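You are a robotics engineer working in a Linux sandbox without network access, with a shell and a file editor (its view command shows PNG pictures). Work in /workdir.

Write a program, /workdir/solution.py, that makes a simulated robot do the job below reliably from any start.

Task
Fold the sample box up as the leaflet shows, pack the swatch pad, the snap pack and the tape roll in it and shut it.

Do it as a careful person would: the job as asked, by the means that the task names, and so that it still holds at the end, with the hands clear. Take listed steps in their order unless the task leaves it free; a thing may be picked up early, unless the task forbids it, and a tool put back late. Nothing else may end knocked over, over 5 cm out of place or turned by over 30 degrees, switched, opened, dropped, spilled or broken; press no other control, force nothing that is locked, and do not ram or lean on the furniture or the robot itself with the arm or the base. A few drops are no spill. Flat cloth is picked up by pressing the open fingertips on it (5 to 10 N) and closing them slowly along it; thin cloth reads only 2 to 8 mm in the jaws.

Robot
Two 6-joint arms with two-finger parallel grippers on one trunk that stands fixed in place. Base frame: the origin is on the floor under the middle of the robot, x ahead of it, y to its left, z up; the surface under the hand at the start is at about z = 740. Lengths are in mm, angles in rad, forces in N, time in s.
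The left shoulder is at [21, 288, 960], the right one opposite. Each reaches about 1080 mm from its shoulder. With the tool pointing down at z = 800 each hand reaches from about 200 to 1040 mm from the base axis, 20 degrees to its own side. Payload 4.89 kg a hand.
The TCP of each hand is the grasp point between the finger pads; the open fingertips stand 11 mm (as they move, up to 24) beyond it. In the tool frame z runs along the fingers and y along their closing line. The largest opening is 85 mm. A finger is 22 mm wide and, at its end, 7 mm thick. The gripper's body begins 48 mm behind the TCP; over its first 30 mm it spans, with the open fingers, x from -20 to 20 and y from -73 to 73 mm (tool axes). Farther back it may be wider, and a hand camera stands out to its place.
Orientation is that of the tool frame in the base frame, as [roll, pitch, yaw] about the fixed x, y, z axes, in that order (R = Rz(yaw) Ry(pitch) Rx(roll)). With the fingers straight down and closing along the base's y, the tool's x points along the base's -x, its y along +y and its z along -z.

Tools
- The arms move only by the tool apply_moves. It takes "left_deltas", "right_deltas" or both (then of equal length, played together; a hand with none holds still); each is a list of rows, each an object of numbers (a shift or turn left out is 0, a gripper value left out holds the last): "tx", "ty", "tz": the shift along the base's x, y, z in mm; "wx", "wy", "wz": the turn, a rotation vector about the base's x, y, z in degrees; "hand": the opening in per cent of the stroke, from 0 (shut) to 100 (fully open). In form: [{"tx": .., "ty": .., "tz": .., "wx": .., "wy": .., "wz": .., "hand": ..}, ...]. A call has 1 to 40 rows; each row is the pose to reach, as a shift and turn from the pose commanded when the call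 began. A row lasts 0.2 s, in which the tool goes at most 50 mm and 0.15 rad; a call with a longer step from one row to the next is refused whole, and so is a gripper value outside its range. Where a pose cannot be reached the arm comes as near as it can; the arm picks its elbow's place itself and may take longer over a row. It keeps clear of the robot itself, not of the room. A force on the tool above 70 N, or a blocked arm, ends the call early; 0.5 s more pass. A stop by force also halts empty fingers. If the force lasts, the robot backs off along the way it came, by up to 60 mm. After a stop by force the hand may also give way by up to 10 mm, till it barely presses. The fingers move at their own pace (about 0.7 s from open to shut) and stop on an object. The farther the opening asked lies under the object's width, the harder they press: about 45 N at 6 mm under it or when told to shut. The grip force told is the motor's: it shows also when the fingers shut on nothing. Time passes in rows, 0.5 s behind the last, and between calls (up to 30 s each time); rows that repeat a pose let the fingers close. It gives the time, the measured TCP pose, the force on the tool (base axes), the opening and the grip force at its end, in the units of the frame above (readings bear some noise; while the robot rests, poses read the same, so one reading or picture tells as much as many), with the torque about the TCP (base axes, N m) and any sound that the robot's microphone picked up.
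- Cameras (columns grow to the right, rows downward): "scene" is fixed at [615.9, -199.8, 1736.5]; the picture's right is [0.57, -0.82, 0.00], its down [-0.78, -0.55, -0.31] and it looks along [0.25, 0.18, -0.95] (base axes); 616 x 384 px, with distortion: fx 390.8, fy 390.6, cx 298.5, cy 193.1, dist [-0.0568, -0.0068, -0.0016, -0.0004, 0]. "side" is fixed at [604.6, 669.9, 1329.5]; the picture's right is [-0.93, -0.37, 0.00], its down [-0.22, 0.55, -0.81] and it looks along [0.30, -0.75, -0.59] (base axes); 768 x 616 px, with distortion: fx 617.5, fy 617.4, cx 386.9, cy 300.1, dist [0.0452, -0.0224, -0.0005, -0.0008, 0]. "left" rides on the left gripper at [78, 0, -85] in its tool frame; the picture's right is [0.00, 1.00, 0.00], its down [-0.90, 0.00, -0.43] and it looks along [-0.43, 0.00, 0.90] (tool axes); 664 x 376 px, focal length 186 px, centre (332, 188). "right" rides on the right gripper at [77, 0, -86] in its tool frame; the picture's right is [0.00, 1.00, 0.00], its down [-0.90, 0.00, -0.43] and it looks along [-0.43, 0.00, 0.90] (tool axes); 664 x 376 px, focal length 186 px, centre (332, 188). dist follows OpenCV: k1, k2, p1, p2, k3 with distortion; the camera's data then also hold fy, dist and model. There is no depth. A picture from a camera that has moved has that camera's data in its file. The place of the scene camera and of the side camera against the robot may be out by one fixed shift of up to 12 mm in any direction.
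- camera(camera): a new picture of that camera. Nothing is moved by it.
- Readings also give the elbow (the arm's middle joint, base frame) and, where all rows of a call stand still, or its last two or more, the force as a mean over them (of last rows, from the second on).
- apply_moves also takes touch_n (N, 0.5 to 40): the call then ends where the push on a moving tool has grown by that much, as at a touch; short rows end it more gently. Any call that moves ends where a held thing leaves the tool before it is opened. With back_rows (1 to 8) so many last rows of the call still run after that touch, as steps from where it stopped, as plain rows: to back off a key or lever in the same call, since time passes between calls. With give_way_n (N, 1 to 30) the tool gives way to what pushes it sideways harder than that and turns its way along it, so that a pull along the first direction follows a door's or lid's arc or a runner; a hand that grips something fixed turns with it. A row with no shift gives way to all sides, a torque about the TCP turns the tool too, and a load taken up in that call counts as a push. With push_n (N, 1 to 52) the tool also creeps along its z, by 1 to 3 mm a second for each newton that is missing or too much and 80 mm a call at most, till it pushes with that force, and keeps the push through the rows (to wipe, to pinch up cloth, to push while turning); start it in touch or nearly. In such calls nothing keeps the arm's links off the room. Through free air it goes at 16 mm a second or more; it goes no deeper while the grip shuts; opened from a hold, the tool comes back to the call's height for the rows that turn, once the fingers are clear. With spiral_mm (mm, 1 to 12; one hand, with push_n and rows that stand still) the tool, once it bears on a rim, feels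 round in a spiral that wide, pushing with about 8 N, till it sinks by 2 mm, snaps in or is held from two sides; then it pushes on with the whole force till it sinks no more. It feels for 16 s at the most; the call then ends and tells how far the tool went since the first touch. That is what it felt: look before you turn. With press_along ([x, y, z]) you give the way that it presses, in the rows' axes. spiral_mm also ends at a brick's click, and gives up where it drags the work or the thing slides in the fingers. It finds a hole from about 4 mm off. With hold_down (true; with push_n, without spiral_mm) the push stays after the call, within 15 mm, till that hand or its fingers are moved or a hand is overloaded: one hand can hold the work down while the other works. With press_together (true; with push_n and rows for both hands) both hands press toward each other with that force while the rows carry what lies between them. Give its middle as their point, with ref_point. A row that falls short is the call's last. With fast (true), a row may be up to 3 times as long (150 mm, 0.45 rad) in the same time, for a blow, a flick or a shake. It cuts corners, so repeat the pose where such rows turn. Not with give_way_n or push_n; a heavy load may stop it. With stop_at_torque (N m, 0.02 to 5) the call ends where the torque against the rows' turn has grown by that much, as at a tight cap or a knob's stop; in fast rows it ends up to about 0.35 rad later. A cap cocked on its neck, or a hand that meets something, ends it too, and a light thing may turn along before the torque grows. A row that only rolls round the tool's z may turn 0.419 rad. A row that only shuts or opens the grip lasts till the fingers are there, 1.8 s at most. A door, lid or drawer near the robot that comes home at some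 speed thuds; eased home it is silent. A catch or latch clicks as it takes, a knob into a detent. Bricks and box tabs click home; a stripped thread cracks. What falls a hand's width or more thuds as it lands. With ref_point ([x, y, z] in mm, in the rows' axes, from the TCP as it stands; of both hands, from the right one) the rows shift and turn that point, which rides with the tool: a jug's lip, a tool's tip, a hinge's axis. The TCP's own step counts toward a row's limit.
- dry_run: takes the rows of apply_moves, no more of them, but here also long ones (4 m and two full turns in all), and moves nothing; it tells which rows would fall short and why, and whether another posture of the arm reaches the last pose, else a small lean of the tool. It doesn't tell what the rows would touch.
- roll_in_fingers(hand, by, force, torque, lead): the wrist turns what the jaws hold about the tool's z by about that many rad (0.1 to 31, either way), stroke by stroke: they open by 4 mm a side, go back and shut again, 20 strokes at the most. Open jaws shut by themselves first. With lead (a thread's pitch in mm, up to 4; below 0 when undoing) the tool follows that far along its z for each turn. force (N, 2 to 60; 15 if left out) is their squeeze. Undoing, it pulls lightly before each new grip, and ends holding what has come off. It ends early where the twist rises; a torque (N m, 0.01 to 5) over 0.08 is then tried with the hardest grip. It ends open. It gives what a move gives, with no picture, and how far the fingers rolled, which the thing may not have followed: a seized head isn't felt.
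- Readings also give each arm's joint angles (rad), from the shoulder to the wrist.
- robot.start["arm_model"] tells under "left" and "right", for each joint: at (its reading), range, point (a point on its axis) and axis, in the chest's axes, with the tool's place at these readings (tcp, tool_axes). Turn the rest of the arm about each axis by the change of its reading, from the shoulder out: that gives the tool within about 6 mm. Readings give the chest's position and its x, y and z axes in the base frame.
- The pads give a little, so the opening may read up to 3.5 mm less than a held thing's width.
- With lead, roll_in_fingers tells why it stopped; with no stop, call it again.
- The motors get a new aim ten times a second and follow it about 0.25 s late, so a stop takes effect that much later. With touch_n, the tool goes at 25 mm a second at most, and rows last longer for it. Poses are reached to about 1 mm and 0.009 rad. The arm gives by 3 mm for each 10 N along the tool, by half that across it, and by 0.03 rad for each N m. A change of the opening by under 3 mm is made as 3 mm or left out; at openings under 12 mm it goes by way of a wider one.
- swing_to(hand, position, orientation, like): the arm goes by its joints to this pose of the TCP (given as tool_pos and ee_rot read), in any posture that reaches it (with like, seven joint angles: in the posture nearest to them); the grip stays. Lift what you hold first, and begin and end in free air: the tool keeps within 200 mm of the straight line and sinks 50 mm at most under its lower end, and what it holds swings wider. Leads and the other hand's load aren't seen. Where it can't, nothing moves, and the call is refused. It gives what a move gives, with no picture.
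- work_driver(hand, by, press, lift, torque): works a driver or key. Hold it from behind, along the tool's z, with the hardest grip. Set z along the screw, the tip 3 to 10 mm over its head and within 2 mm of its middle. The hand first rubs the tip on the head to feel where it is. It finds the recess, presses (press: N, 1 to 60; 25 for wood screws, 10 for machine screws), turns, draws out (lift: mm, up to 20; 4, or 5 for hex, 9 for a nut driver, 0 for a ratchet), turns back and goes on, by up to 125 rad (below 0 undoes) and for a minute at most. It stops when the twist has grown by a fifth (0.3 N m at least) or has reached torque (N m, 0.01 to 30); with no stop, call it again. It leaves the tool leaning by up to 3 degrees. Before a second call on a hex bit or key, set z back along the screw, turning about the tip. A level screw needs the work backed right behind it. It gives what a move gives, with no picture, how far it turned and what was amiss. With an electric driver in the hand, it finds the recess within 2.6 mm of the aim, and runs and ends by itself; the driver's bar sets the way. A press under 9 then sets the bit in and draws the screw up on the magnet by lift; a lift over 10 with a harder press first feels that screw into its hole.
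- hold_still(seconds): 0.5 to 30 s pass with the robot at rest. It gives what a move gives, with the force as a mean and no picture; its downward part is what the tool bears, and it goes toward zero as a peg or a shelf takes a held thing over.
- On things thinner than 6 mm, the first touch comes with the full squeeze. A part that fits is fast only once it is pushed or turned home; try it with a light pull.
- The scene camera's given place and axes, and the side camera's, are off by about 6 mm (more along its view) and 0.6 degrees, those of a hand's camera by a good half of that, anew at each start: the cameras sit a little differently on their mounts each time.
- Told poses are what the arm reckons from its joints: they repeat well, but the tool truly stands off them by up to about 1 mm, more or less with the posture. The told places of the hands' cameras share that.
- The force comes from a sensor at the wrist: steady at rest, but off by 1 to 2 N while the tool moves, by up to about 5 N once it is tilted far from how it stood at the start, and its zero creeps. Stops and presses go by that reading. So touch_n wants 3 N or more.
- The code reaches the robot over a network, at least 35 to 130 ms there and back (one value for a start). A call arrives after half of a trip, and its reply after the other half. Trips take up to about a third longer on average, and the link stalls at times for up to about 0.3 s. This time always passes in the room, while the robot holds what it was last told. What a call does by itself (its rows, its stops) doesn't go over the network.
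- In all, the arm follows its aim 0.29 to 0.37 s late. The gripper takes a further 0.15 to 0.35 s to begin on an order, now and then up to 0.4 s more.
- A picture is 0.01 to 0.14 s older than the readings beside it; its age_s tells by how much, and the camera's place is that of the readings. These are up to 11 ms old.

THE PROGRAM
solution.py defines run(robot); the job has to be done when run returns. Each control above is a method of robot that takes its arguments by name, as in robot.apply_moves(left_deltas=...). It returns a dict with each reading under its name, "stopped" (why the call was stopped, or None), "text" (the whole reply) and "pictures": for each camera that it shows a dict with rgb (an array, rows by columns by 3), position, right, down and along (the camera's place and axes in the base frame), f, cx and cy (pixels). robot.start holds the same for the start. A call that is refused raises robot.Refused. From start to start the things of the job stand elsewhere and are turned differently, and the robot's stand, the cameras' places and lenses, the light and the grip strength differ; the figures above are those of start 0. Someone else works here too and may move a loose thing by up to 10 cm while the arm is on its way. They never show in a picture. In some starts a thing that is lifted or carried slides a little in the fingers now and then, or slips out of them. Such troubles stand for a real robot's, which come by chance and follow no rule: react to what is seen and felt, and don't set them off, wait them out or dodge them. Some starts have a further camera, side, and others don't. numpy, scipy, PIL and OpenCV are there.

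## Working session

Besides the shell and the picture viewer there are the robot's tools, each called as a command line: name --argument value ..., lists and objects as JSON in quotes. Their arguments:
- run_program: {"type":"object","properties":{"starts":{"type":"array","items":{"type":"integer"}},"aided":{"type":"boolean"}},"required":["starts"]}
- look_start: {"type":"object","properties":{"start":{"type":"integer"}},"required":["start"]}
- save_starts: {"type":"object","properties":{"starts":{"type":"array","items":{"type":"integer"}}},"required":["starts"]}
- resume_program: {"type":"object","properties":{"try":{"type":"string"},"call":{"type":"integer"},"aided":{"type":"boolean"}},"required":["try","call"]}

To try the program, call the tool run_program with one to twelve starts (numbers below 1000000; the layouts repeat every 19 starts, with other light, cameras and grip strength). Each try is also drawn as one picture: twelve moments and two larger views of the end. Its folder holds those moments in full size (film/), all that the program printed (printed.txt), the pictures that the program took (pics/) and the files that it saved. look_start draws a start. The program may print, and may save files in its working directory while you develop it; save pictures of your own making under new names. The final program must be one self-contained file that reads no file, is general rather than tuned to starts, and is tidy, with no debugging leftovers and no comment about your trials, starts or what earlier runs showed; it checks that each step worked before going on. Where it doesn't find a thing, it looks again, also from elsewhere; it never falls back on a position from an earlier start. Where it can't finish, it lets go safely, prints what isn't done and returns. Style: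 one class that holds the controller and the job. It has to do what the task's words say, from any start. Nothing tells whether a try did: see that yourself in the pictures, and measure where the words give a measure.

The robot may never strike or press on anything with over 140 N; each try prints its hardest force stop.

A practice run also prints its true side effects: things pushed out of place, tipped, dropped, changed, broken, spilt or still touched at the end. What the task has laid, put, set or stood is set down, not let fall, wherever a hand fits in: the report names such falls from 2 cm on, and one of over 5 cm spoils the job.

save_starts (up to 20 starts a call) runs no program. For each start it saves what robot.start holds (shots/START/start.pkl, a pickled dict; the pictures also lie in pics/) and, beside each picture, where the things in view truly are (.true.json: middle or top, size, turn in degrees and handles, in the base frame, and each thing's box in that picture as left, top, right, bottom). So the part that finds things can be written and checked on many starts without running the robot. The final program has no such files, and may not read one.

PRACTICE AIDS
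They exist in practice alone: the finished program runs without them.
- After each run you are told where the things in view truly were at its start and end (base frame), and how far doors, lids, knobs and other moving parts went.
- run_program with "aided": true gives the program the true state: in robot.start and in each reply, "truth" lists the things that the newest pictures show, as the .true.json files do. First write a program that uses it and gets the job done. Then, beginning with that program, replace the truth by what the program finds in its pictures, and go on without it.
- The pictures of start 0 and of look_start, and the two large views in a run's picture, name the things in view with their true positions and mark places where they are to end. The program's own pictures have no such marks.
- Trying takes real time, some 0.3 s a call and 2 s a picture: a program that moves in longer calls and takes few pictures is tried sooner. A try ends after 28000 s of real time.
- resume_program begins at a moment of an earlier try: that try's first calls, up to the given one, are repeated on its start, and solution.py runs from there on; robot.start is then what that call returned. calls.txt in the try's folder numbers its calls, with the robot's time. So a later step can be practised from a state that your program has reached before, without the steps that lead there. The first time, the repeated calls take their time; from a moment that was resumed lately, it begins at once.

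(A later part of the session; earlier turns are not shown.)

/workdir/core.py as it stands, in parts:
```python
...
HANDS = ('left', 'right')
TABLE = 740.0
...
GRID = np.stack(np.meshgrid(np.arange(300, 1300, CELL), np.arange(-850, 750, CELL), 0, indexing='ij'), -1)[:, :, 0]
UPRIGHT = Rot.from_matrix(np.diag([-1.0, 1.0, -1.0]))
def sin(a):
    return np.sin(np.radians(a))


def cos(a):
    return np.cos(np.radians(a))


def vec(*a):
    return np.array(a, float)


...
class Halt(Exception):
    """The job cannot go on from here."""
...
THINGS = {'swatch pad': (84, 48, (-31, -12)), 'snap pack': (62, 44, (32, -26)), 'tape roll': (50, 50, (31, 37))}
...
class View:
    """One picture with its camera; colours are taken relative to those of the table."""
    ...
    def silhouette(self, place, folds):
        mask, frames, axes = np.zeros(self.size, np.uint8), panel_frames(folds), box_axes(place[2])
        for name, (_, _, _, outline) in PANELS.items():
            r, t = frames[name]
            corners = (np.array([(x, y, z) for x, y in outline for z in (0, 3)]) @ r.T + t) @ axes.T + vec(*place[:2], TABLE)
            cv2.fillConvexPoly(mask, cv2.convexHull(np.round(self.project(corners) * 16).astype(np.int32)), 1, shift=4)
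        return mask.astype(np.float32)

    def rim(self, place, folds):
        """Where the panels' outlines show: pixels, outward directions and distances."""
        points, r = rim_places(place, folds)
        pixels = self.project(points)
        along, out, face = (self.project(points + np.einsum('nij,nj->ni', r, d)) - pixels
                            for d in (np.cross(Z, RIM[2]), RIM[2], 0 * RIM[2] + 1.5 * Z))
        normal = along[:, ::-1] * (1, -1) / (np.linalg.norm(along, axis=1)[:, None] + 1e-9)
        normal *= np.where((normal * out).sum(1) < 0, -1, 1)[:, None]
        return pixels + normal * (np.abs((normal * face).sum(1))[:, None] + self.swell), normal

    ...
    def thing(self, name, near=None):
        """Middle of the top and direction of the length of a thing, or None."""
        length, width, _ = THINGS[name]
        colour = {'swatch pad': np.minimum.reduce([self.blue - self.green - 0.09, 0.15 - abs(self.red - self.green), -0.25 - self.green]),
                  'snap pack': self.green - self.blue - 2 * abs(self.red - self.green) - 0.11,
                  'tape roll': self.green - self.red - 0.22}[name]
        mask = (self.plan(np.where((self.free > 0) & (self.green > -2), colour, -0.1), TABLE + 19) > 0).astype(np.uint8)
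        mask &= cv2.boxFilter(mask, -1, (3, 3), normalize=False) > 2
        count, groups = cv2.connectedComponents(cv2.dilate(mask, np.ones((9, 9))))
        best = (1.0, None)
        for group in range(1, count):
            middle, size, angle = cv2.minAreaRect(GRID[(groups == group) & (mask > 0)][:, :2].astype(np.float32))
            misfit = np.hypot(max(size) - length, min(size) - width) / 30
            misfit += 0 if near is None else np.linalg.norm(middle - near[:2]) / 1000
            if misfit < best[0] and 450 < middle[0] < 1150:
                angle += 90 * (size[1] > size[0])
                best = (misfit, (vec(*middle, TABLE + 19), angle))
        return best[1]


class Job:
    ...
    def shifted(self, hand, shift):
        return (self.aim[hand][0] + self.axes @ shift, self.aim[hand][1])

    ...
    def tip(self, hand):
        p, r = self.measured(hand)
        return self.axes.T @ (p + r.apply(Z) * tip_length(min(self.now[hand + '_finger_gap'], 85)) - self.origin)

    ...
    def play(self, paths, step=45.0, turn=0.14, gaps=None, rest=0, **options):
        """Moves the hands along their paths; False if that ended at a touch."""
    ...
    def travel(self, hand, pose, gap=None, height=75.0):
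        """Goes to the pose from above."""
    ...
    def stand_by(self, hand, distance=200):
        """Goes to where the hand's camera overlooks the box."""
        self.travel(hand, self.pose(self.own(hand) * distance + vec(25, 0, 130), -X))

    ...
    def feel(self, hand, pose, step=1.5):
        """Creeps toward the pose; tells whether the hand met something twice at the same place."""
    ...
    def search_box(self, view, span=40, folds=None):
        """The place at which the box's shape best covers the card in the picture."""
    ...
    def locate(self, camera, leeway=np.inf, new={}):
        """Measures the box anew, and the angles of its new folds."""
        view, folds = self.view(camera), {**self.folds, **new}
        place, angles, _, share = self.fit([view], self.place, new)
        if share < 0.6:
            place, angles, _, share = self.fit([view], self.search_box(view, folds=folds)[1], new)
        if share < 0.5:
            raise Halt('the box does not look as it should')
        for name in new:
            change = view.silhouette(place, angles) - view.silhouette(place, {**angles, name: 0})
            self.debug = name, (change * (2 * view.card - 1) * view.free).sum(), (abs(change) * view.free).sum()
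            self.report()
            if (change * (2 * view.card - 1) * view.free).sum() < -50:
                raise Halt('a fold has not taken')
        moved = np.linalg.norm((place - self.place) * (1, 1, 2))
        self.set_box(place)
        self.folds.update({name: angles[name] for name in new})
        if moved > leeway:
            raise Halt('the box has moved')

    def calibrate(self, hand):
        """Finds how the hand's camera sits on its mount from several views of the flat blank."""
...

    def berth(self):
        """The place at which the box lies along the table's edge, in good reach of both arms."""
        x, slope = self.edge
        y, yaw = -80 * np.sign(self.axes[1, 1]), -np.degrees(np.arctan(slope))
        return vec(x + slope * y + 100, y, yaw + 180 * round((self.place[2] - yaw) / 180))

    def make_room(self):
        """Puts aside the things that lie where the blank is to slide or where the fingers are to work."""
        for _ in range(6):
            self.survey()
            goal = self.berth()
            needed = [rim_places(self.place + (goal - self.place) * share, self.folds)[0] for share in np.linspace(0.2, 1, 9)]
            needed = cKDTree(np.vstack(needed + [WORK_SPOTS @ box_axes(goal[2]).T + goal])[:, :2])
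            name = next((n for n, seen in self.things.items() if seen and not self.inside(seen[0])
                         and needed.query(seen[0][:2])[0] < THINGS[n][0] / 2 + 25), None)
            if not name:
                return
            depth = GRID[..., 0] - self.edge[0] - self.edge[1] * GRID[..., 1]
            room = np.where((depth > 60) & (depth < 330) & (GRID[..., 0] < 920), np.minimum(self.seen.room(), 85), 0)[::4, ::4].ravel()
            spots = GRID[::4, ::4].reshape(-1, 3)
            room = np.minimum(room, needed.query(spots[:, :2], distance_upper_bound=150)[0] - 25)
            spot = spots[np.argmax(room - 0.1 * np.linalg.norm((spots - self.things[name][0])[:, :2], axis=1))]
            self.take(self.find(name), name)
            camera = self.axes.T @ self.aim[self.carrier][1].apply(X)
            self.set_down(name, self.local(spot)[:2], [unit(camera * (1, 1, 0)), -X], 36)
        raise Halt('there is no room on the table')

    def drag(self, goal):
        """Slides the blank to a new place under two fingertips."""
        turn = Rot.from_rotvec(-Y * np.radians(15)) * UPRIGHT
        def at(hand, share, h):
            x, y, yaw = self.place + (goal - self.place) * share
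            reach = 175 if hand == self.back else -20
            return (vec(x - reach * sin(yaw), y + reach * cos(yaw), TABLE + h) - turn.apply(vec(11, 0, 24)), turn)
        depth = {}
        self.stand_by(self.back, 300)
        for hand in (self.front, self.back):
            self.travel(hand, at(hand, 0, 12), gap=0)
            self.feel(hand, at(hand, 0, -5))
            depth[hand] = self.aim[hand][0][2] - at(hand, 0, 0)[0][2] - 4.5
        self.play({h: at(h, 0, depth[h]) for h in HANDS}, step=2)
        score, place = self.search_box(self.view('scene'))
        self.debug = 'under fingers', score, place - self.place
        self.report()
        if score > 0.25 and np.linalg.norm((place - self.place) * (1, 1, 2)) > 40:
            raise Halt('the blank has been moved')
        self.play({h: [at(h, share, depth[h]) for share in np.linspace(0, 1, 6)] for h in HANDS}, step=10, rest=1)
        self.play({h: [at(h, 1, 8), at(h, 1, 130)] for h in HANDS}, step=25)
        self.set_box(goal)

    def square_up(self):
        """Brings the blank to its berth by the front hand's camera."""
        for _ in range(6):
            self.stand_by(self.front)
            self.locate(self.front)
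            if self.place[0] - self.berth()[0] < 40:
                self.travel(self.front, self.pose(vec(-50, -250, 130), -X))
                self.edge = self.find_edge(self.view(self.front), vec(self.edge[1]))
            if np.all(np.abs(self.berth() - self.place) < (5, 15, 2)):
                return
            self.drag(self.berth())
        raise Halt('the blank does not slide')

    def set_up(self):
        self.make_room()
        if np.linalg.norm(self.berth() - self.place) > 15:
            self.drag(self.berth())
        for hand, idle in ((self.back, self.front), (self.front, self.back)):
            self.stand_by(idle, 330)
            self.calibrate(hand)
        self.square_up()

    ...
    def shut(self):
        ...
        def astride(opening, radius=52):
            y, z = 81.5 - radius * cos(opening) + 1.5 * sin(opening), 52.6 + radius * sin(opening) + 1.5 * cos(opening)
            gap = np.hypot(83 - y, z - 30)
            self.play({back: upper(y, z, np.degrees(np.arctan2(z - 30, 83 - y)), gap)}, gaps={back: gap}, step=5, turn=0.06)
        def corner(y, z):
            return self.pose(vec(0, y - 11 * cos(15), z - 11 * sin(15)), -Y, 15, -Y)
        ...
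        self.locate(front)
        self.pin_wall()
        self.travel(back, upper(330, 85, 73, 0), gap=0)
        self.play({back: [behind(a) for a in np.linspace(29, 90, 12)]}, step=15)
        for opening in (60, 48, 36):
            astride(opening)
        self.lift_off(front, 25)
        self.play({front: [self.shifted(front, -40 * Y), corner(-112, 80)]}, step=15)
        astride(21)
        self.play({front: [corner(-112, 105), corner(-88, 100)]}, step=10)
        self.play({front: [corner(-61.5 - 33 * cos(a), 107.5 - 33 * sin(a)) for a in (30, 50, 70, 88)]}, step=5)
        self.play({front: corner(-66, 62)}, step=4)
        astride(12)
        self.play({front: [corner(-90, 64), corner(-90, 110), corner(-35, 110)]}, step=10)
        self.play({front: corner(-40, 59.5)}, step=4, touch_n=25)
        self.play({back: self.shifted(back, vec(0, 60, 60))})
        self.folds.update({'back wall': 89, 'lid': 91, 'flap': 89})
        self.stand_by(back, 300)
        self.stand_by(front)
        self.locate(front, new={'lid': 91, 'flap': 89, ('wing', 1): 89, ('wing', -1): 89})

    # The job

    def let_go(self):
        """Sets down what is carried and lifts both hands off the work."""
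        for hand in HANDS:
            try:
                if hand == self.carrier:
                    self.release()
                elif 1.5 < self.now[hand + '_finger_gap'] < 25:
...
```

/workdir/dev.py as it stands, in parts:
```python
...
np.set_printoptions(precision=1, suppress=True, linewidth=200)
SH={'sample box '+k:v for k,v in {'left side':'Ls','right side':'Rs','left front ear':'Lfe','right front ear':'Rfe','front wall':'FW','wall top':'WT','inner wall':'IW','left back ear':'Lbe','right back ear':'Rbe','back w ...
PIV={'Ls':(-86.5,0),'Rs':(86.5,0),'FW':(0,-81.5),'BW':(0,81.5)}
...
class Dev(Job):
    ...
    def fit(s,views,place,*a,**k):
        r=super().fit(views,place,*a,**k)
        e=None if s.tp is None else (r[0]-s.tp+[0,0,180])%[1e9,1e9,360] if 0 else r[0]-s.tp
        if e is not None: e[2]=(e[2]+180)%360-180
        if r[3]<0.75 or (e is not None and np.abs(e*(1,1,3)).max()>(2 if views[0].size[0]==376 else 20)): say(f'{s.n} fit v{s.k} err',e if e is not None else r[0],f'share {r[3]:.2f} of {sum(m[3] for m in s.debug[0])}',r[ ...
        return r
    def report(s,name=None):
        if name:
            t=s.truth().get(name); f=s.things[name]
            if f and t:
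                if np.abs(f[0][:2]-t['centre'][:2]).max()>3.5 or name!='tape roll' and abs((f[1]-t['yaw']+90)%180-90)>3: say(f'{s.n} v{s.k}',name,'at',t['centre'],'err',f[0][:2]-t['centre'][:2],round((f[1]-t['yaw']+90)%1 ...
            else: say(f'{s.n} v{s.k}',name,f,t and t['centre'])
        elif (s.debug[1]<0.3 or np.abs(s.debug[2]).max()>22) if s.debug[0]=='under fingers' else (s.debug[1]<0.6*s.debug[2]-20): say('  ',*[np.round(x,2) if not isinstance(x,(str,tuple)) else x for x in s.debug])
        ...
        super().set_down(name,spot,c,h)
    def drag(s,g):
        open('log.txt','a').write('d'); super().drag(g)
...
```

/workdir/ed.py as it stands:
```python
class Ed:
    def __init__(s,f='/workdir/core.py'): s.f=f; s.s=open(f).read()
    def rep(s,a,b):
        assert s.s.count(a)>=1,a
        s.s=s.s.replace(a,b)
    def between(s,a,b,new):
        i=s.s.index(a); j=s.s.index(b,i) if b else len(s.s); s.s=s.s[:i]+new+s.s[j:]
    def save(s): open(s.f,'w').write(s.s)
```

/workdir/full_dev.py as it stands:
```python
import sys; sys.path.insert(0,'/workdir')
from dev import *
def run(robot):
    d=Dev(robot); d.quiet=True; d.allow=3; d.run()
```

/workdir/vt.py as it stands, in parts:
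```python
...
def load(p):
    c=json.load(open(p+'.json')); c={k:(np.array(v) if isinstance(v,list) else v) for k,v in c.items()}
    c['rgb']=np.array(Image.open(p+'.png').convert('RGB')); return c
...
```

```bash
cd /workdir && for r in 049_start5 052_start8 052_start9 052_start13; do echo $r; sed 's/ [lr]\[[^]]*\]F\[[^]]*\]//' runs/$r/full.txt | grep "STOP touch" | grep -E "\[-?[0-9] (-19[4-9]|-20[0-2]|33[4-9]|34[0-2]) -?[0-4]\]|\[-?1(4[5-9]|5[01]) -[0-9] |\[-?13[2-9] 22[0-9] " | awk 'NR%2==0' | sed 's/STOP touch//' | tr '\n' ';' | cut -c1-420; echo; done; python3 -c "
import pickle; d=pickle.load(open('runs/052_start8/view13.pkl','rb')); print({k:(v.tolist() if hasattr(v,'tolist') else v) for k,v in d['pic'].items() if k!='rgb'})"
```

```text
049_start5
104 R[-148 -8 -4]F[-2 -1 0] box(1,2,-0.3) ;130 R[149 -8 0]F[2 0 0] box(1,2,-0.2) ;137 R[149 -8 1]F[3 0 1] box(1,2,-0.4) ;190 R[0 -199 0]F[0 -2 0] ;279 L[136 224 1]F[2 0 1] box(1,-2,0.2) ;286 L[136 224 1]F[2 0 1] box(1,-2,0.2) ;294 L[136 224 1]F[2 0 1] box(1,-2,0.2) ;302 L[136 224 1]F[3 0 1] ;309 L[136 224 0]F[2 0 1] ;317 L[136 224 1]F[3 -1 1] ;344 L[-136 224 -4]F[-3 -1 1] box(-1,-2,-0.2) ;370 L[0 338 0]F[-1 0 0] box(

052_start8
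267 R[-148 -8 -4]F[-3 0 0] box(-0,3,-0.0) ;294 R[149 -8 2]F[2 0 0] box(0,3,-0.1) ;347 R[-1 -198 1]F[1 -1 0] box(-0,2,-0.2) ;435 L[137 224 -1]F[3 1 0] box(2,-1,0.1) ;462 L[-135 224 -5]F[-2 1 0] ;489 L[0 339 0]F[0 2 0] box(2,-1,0.1) ;

052_start9
308 L[-148 -7 -4]F[1 0 0] ;335 L[149 -8 0]F[3 0 0] ;343 L[148 -8 1]F[3 0 1] ;396 L[0 -199 0]F[1 -3 0] ;485 R[137 224 1]F[2 0 0] box(1,-2,-0.0) ;493 R[137 224 1]F[2 0 0] box(1,-2,-0.0) ;520 R[-135 224 -2]F[0 -1 0] ;547 R[0 338 1]F[0 1 0] ;

052_start13
181 R[-148 -8 -3]F[-2 0 -1] ;208 R[149 -9 1]F[2 -1 0] ;261 R[-1 -199 1]F[0 -1 0] ;353 L[137 224 0]F[3 0 0] box(1,-2,0.1) ;380 L[-135 224 -5]F[-1 0 0] box(0,-3,-0.2) ;407 L[0 337 0]F[2 1 0] box(0,-2,-0.1) ;

{'position': [766.6, -294.0, 980.4], 'right': [-0.2837, 0.9589, -0.0019], 'down': [0.8656, 0.2569, 0.4299], 'along': [0.4128, 0.1204, -0.9029], 'f': 186.2, 'cx': 332.0, 'cy': 188.0, 'age_s': 0.044}
```

```bash
cd /workdir && python3 - <<'E'
from ed import Ed
e=Ed()
e.between("    def drag(","        score, place = self.search_box(self.view('scene'))",'''    def drag(self, goal):
        """Slides the blank to a new place under two fingertips; the one with the longer way presses harder."""
        turn = Rot.from_rotvec(-Y * np.radians(15)) * UPRIGHT
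        on_table = [y for y in range(160, 251, 10) if self.depth(self.origin + self.axes[:, 1] * y) > 40]
        reach = {self.front: -20 if self.folds else -55, self.back: max(on_table, default=160)}
        def at(hand, share, h):
            x, y, yaw = self.place + (goal - self.place) * share
            return (vec(x - reach[hand] * sin(yaw), y + reach[hand] * cos(yaw), TABLE + h) - turn.apply(vec(11, 0, 24)), turn)
        depth, way = {}, {h: np.linalg.norm(at(h, 1, 0)[0] - at(h, 0, 0)[0]) for h in HANDS}
        longest = max(way.values())
        self.stand_by(self.back, 300)
        for hand in (self.front, self.back):
            self.travel(hand, at(hand, 0, 12), gap=0)
            self.feel(hand, at(hand, 0, -5))
            depth[hand] = self.aim[hand][0][2] - at(hand, 0, 0)[0][2] - 4 - 5 * way[hand] / longest
        self.play({h: at(h, 0, depth[h]) for h in HANDS}, step=2)
''')
e.rep('''for share in np.linspace(0, 1, 6)] for h in HANDS}, step=10, rest=1)
        self.play({h: [at(h, 1, 8), at(h, 1, 130)] for h in HANDS}, step=25)''','''for share in np.linspace(0, 1 + 5 / longest, 6)] for h in HANDS}, step=10, rest=1)
        self.play({h: [at(h, 1, 8), at(h, 1, 130)] for h in HANDS}, step=25)''')
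e.rep('''    def berth(self):''','''    def depth(self, point):
        """How far a point of the base frame lies behind the table's edge."""
        return point[..., 0] - self.edge[0] - self.edge[1] * point[..., 1]

    def berth(self):''')
e.rep("depth = GRID[..., 0] - self.edge[0] - self.edge[1] * GRID[..., 1]","depth = self.depth(GRID)")
e.rep('''    def make_room(self):''','''    def berthed(self):
        return np.linalg.norm((self.berth() - self.place) * (1, 0.5, 4)) < 9

    def make_room(self):''')
e.rep("if np.all(np.abs(self.berth() - self.place) < (5, 15, 2)):","if self.berthed():")
e.rep("if np.linalg.norm(self.berth() - self.place) > 15:","if not self.berthed():")
e.rep("if self.place[0] - self.berth()[0] < 40:","if self.depth(self.origin) < 140:")
e.rep('''            middle, size, angle = cv2.minAreaRect(GRID[(groups == group) & (mask > 0)][:, :2].astype(np.float32))
            misfit = np.hypot(max(size) - length, min(size) - width) / 30
            misfit += 0 if near is None else np.linalg.norm(middle - near[:2]) / 1000
            if misfit < best[0] and 450 < middle[0] < 1150:
                angle += 90 * (size[1] > size[0])
                best = (misfit, (vec(*middle, TABLE + 19), angle))
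''','''            upper = cv2.convexHull(GRID[(groups == group) & (mask > 0)][:, :2].astype(np.float32))
            lower = upper + (upper - self.position[:2]) * 19 / (self.position[2] - TABLE - 19)
            area, without_sides = cv2.intersectConvexConvex(upper, lower.astype(np.float32)) if len(upper) > 2 else (0, None)
            for outline in [upper, without_sides] if area > 0 else [upper]:
                middle, size, angle = cv2.minAreaRect(outline)
                misfit = np.hypot(max(size) - length, min(size) - width) / 30
                misfit += 0 if near is None else np.linalg.norm(middle - near[:2]) / 1000
                if misfit < best[0] and 450 < middle[0] < 1150:
                    best = (misfit, (vec(*middle, TABLE + 19), angle + 90 * (size[1] > size[0])))
''')
e.rep('''    def rim(self, place, folds):''','''    def agreement(self, place, folds):
        """How many more pixels within the box's outline show card than do not."""
        return (self.silhouette(place, folds) * (2 * self.card - 1) * self.free).sum()

    def rim(self, place, folds):''')
e.rep("if (change * (2 * view.card - 1) * view.free).sum() < -50:","if view.agreement(place, {**angles, name: 0}) > view.agreement(place, angles) + 50:")
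e.rep('''        if moved > leeway:
            raise Halt('the box has moved')
''','''        if moved > leeway:
            raise Halt('the box has moved')
        return view
''')
e.between("        astride(21)\n","    # The job",'''        for extra in (0, 2, 4):
            astride(21)
            self.play({front: [corner(-112, 115), corner(-88, 100)]}, step=10)
            self.play({front: [corner(-61.5 - 33 * cos(a), 107.5 - 33 * sin(a)) for a in (30, 50, 70, 88)]}, step=5)
            self.play({front: corner(-66 + extra, 62)}, step=4)
            astride(12)
            astride(6)
            self.play({front: [corner(-90, 64), corner(-90, 115), corner(-35, 115)]}, step=10)
            if self.play({front: corner(-40, 59.5)}, step=4, touch_n=15) or self.tip(front)[2] < 66:
                break
            self.play({front: corner(-35, 125)})
        self.play({back: self.shifted(back, vec(0, 60, 60))})
        self.stand_by(front)
        self.stand_by(back, 400)
        shut = {'back wall': 88, 'lid': 92, 'flap': 88, ('wing', 1): 90, ('wing', -1): 90}
        view = self.locate(front, new=shut)
        lid = max(range(92, 50, -3), key=lambda a: view.agreement(self.place, {**self.folds, **shut, 'lid': a}) + 20 * a)
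        self.debug = 'lid', 0, 100, [view.agreement(self.place, {**self.folds, **shut, 'lid': a}) for a in (95, 92, 89, 86, 83)]
        self.report()
        if lid < 89:
            raise Halt('the lid stands ajar')

''')
e.save()
E
cp full_dev.py solution.py; python3 -c "import solution"; sed -i 's/(2 if views\[0\].size\[0\]==376 else 20)/(3.3 if views[0].size[0]==376 else 20)/; s/if r\[3\]<0.75 or/if r[3]<0.7 or/' dev.py
cat > t11.py <<'E'
import sys,glob,pickle
from mock import *
for f in sorted(glob.glob(f'runs/{sys.argv[1]}/view*.pkl')):
    d=pickle.load(open(f,'rb'))
    if d['cam'] in HANDS and 'back wall' not in d['folds'] or d['cam'] not in HANDS and d['sph'][0,0]>500 or 'lid' in d['folds']: continue
    v=View(d['pic'],d['mount'],d['sph']); out=[]
    for n in THINGS:
        t=d['truth'].get(n); r=v.thing(n)
        if d['cam'] in HANDS and (not t or np.linalg.norm(v.position[:2]-t['centre'][:2])>170): continue
        out.append(n[:2]+(str((r[0][:2]-t['centre'][:2]).round().astype(int)) if r and t else f'{"-" if not r else "?"}'))
    if out: print(f[9:-4].replace('start','').replace('/view',':'),d['cam'][0],*out,end=' | ')
E
python3 t11.py '052*'
```

```text
0:01 s sw[ 8 14] sn[12  5] ta[16  7] | 0:29 s sw[ 8 14] sn[13  5] ta[16  7] | 0:57 s sw[ 8 15] sn[12  5] ta[16  7] | 0:84 s sw[ 8 15] sn[12  5] ta[16  7] | 13:01 s sw[ 4 -1] sn[5 3] ta[7 5] | 13:03 s sw[5 0] sn[6 5] ta[7 5] | 13:51 l sw[-1  1] | 13:52 r sw[0 0] | 13:53 r sn[0 1] ta[1 1] | 13:54 r sw[-1  0] sn[0 1] | 13:55 r ta[1 1] | 13:56 r sw[-1  0] sn[0 2] ta[0 1] | 8:01 s sw[11 -6] sn[ 2 -7] ta[16 -9] | 8:03 s sw[10 -5] sn[ 4 -8] ta[ 16 -10] | 8:31 s sw[10 -5] sn[ 1 -7] ta[17 -9] | 8:67 l sw[-1 -1] | 8:68 r sw[ 2 -1] | 8:69 r sn[ 0 -2] ta[ 2 -1] | 8:70 r sn[-10   0] ta[ 1 -2] | 8:71 r sn[-9  0] ta[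 6 -2] | 8:72 r sw[ 0 -1] sn[ 2 -1] | 8:73 r ta[ 1 -2] | 8:74 r sw[ 1 -1] sn[ 2 -2] ta[ 2 -1] | 9:01 s sw[ -3 -11] sn[  1 -11] ta[  2 -10] | 9:03 s sw[ -3 -13] sn[  1 -11] ta[  2 -10] | 9:31 s sw[ -3 -13] sn[  1 -10] ta[  1 -11] | 9:73 l sw[ 0 -1] | 9:74 s sw[ -2 -11] sn[  1 -11] ta[  1 -11] | 9:75 l sw[-2 -1] | 9:76 l sw[-1 -1] | 9:77 l sw[1 0] | 9:78 r sn[-1 -1] ta[0 1] | 9:79 l sw[0 0] sn[1 0] | 9:80 r ta[1 0] | 9:81 l sw[-1  0] sn[1 0] ta[1 0] | 
```

```bash
cd /workdir && ls && wc -l core.py dev.py full_dev.py solution.py
```

```text
FL
L
__pycache__
core.py
core_v1.py
core_v2.py
dev.py
ed.py
full_dev.py
lay.py
layouts.pkl
lib.py
mock.py
ov.py
pics
runs
seq1.py
seq2.py
seq3.py
sheet.py
shots
solution.py
start0
t1.py
t10.py
t11.py
t2.py
t3.py
t4.py
t5.py
t6.py
t7.py
t8.py
t9.py
v
vt.py
 1062 core.py
  104 dev.py
    4 full_dev.py
    4 solution.py
 1174 total
```

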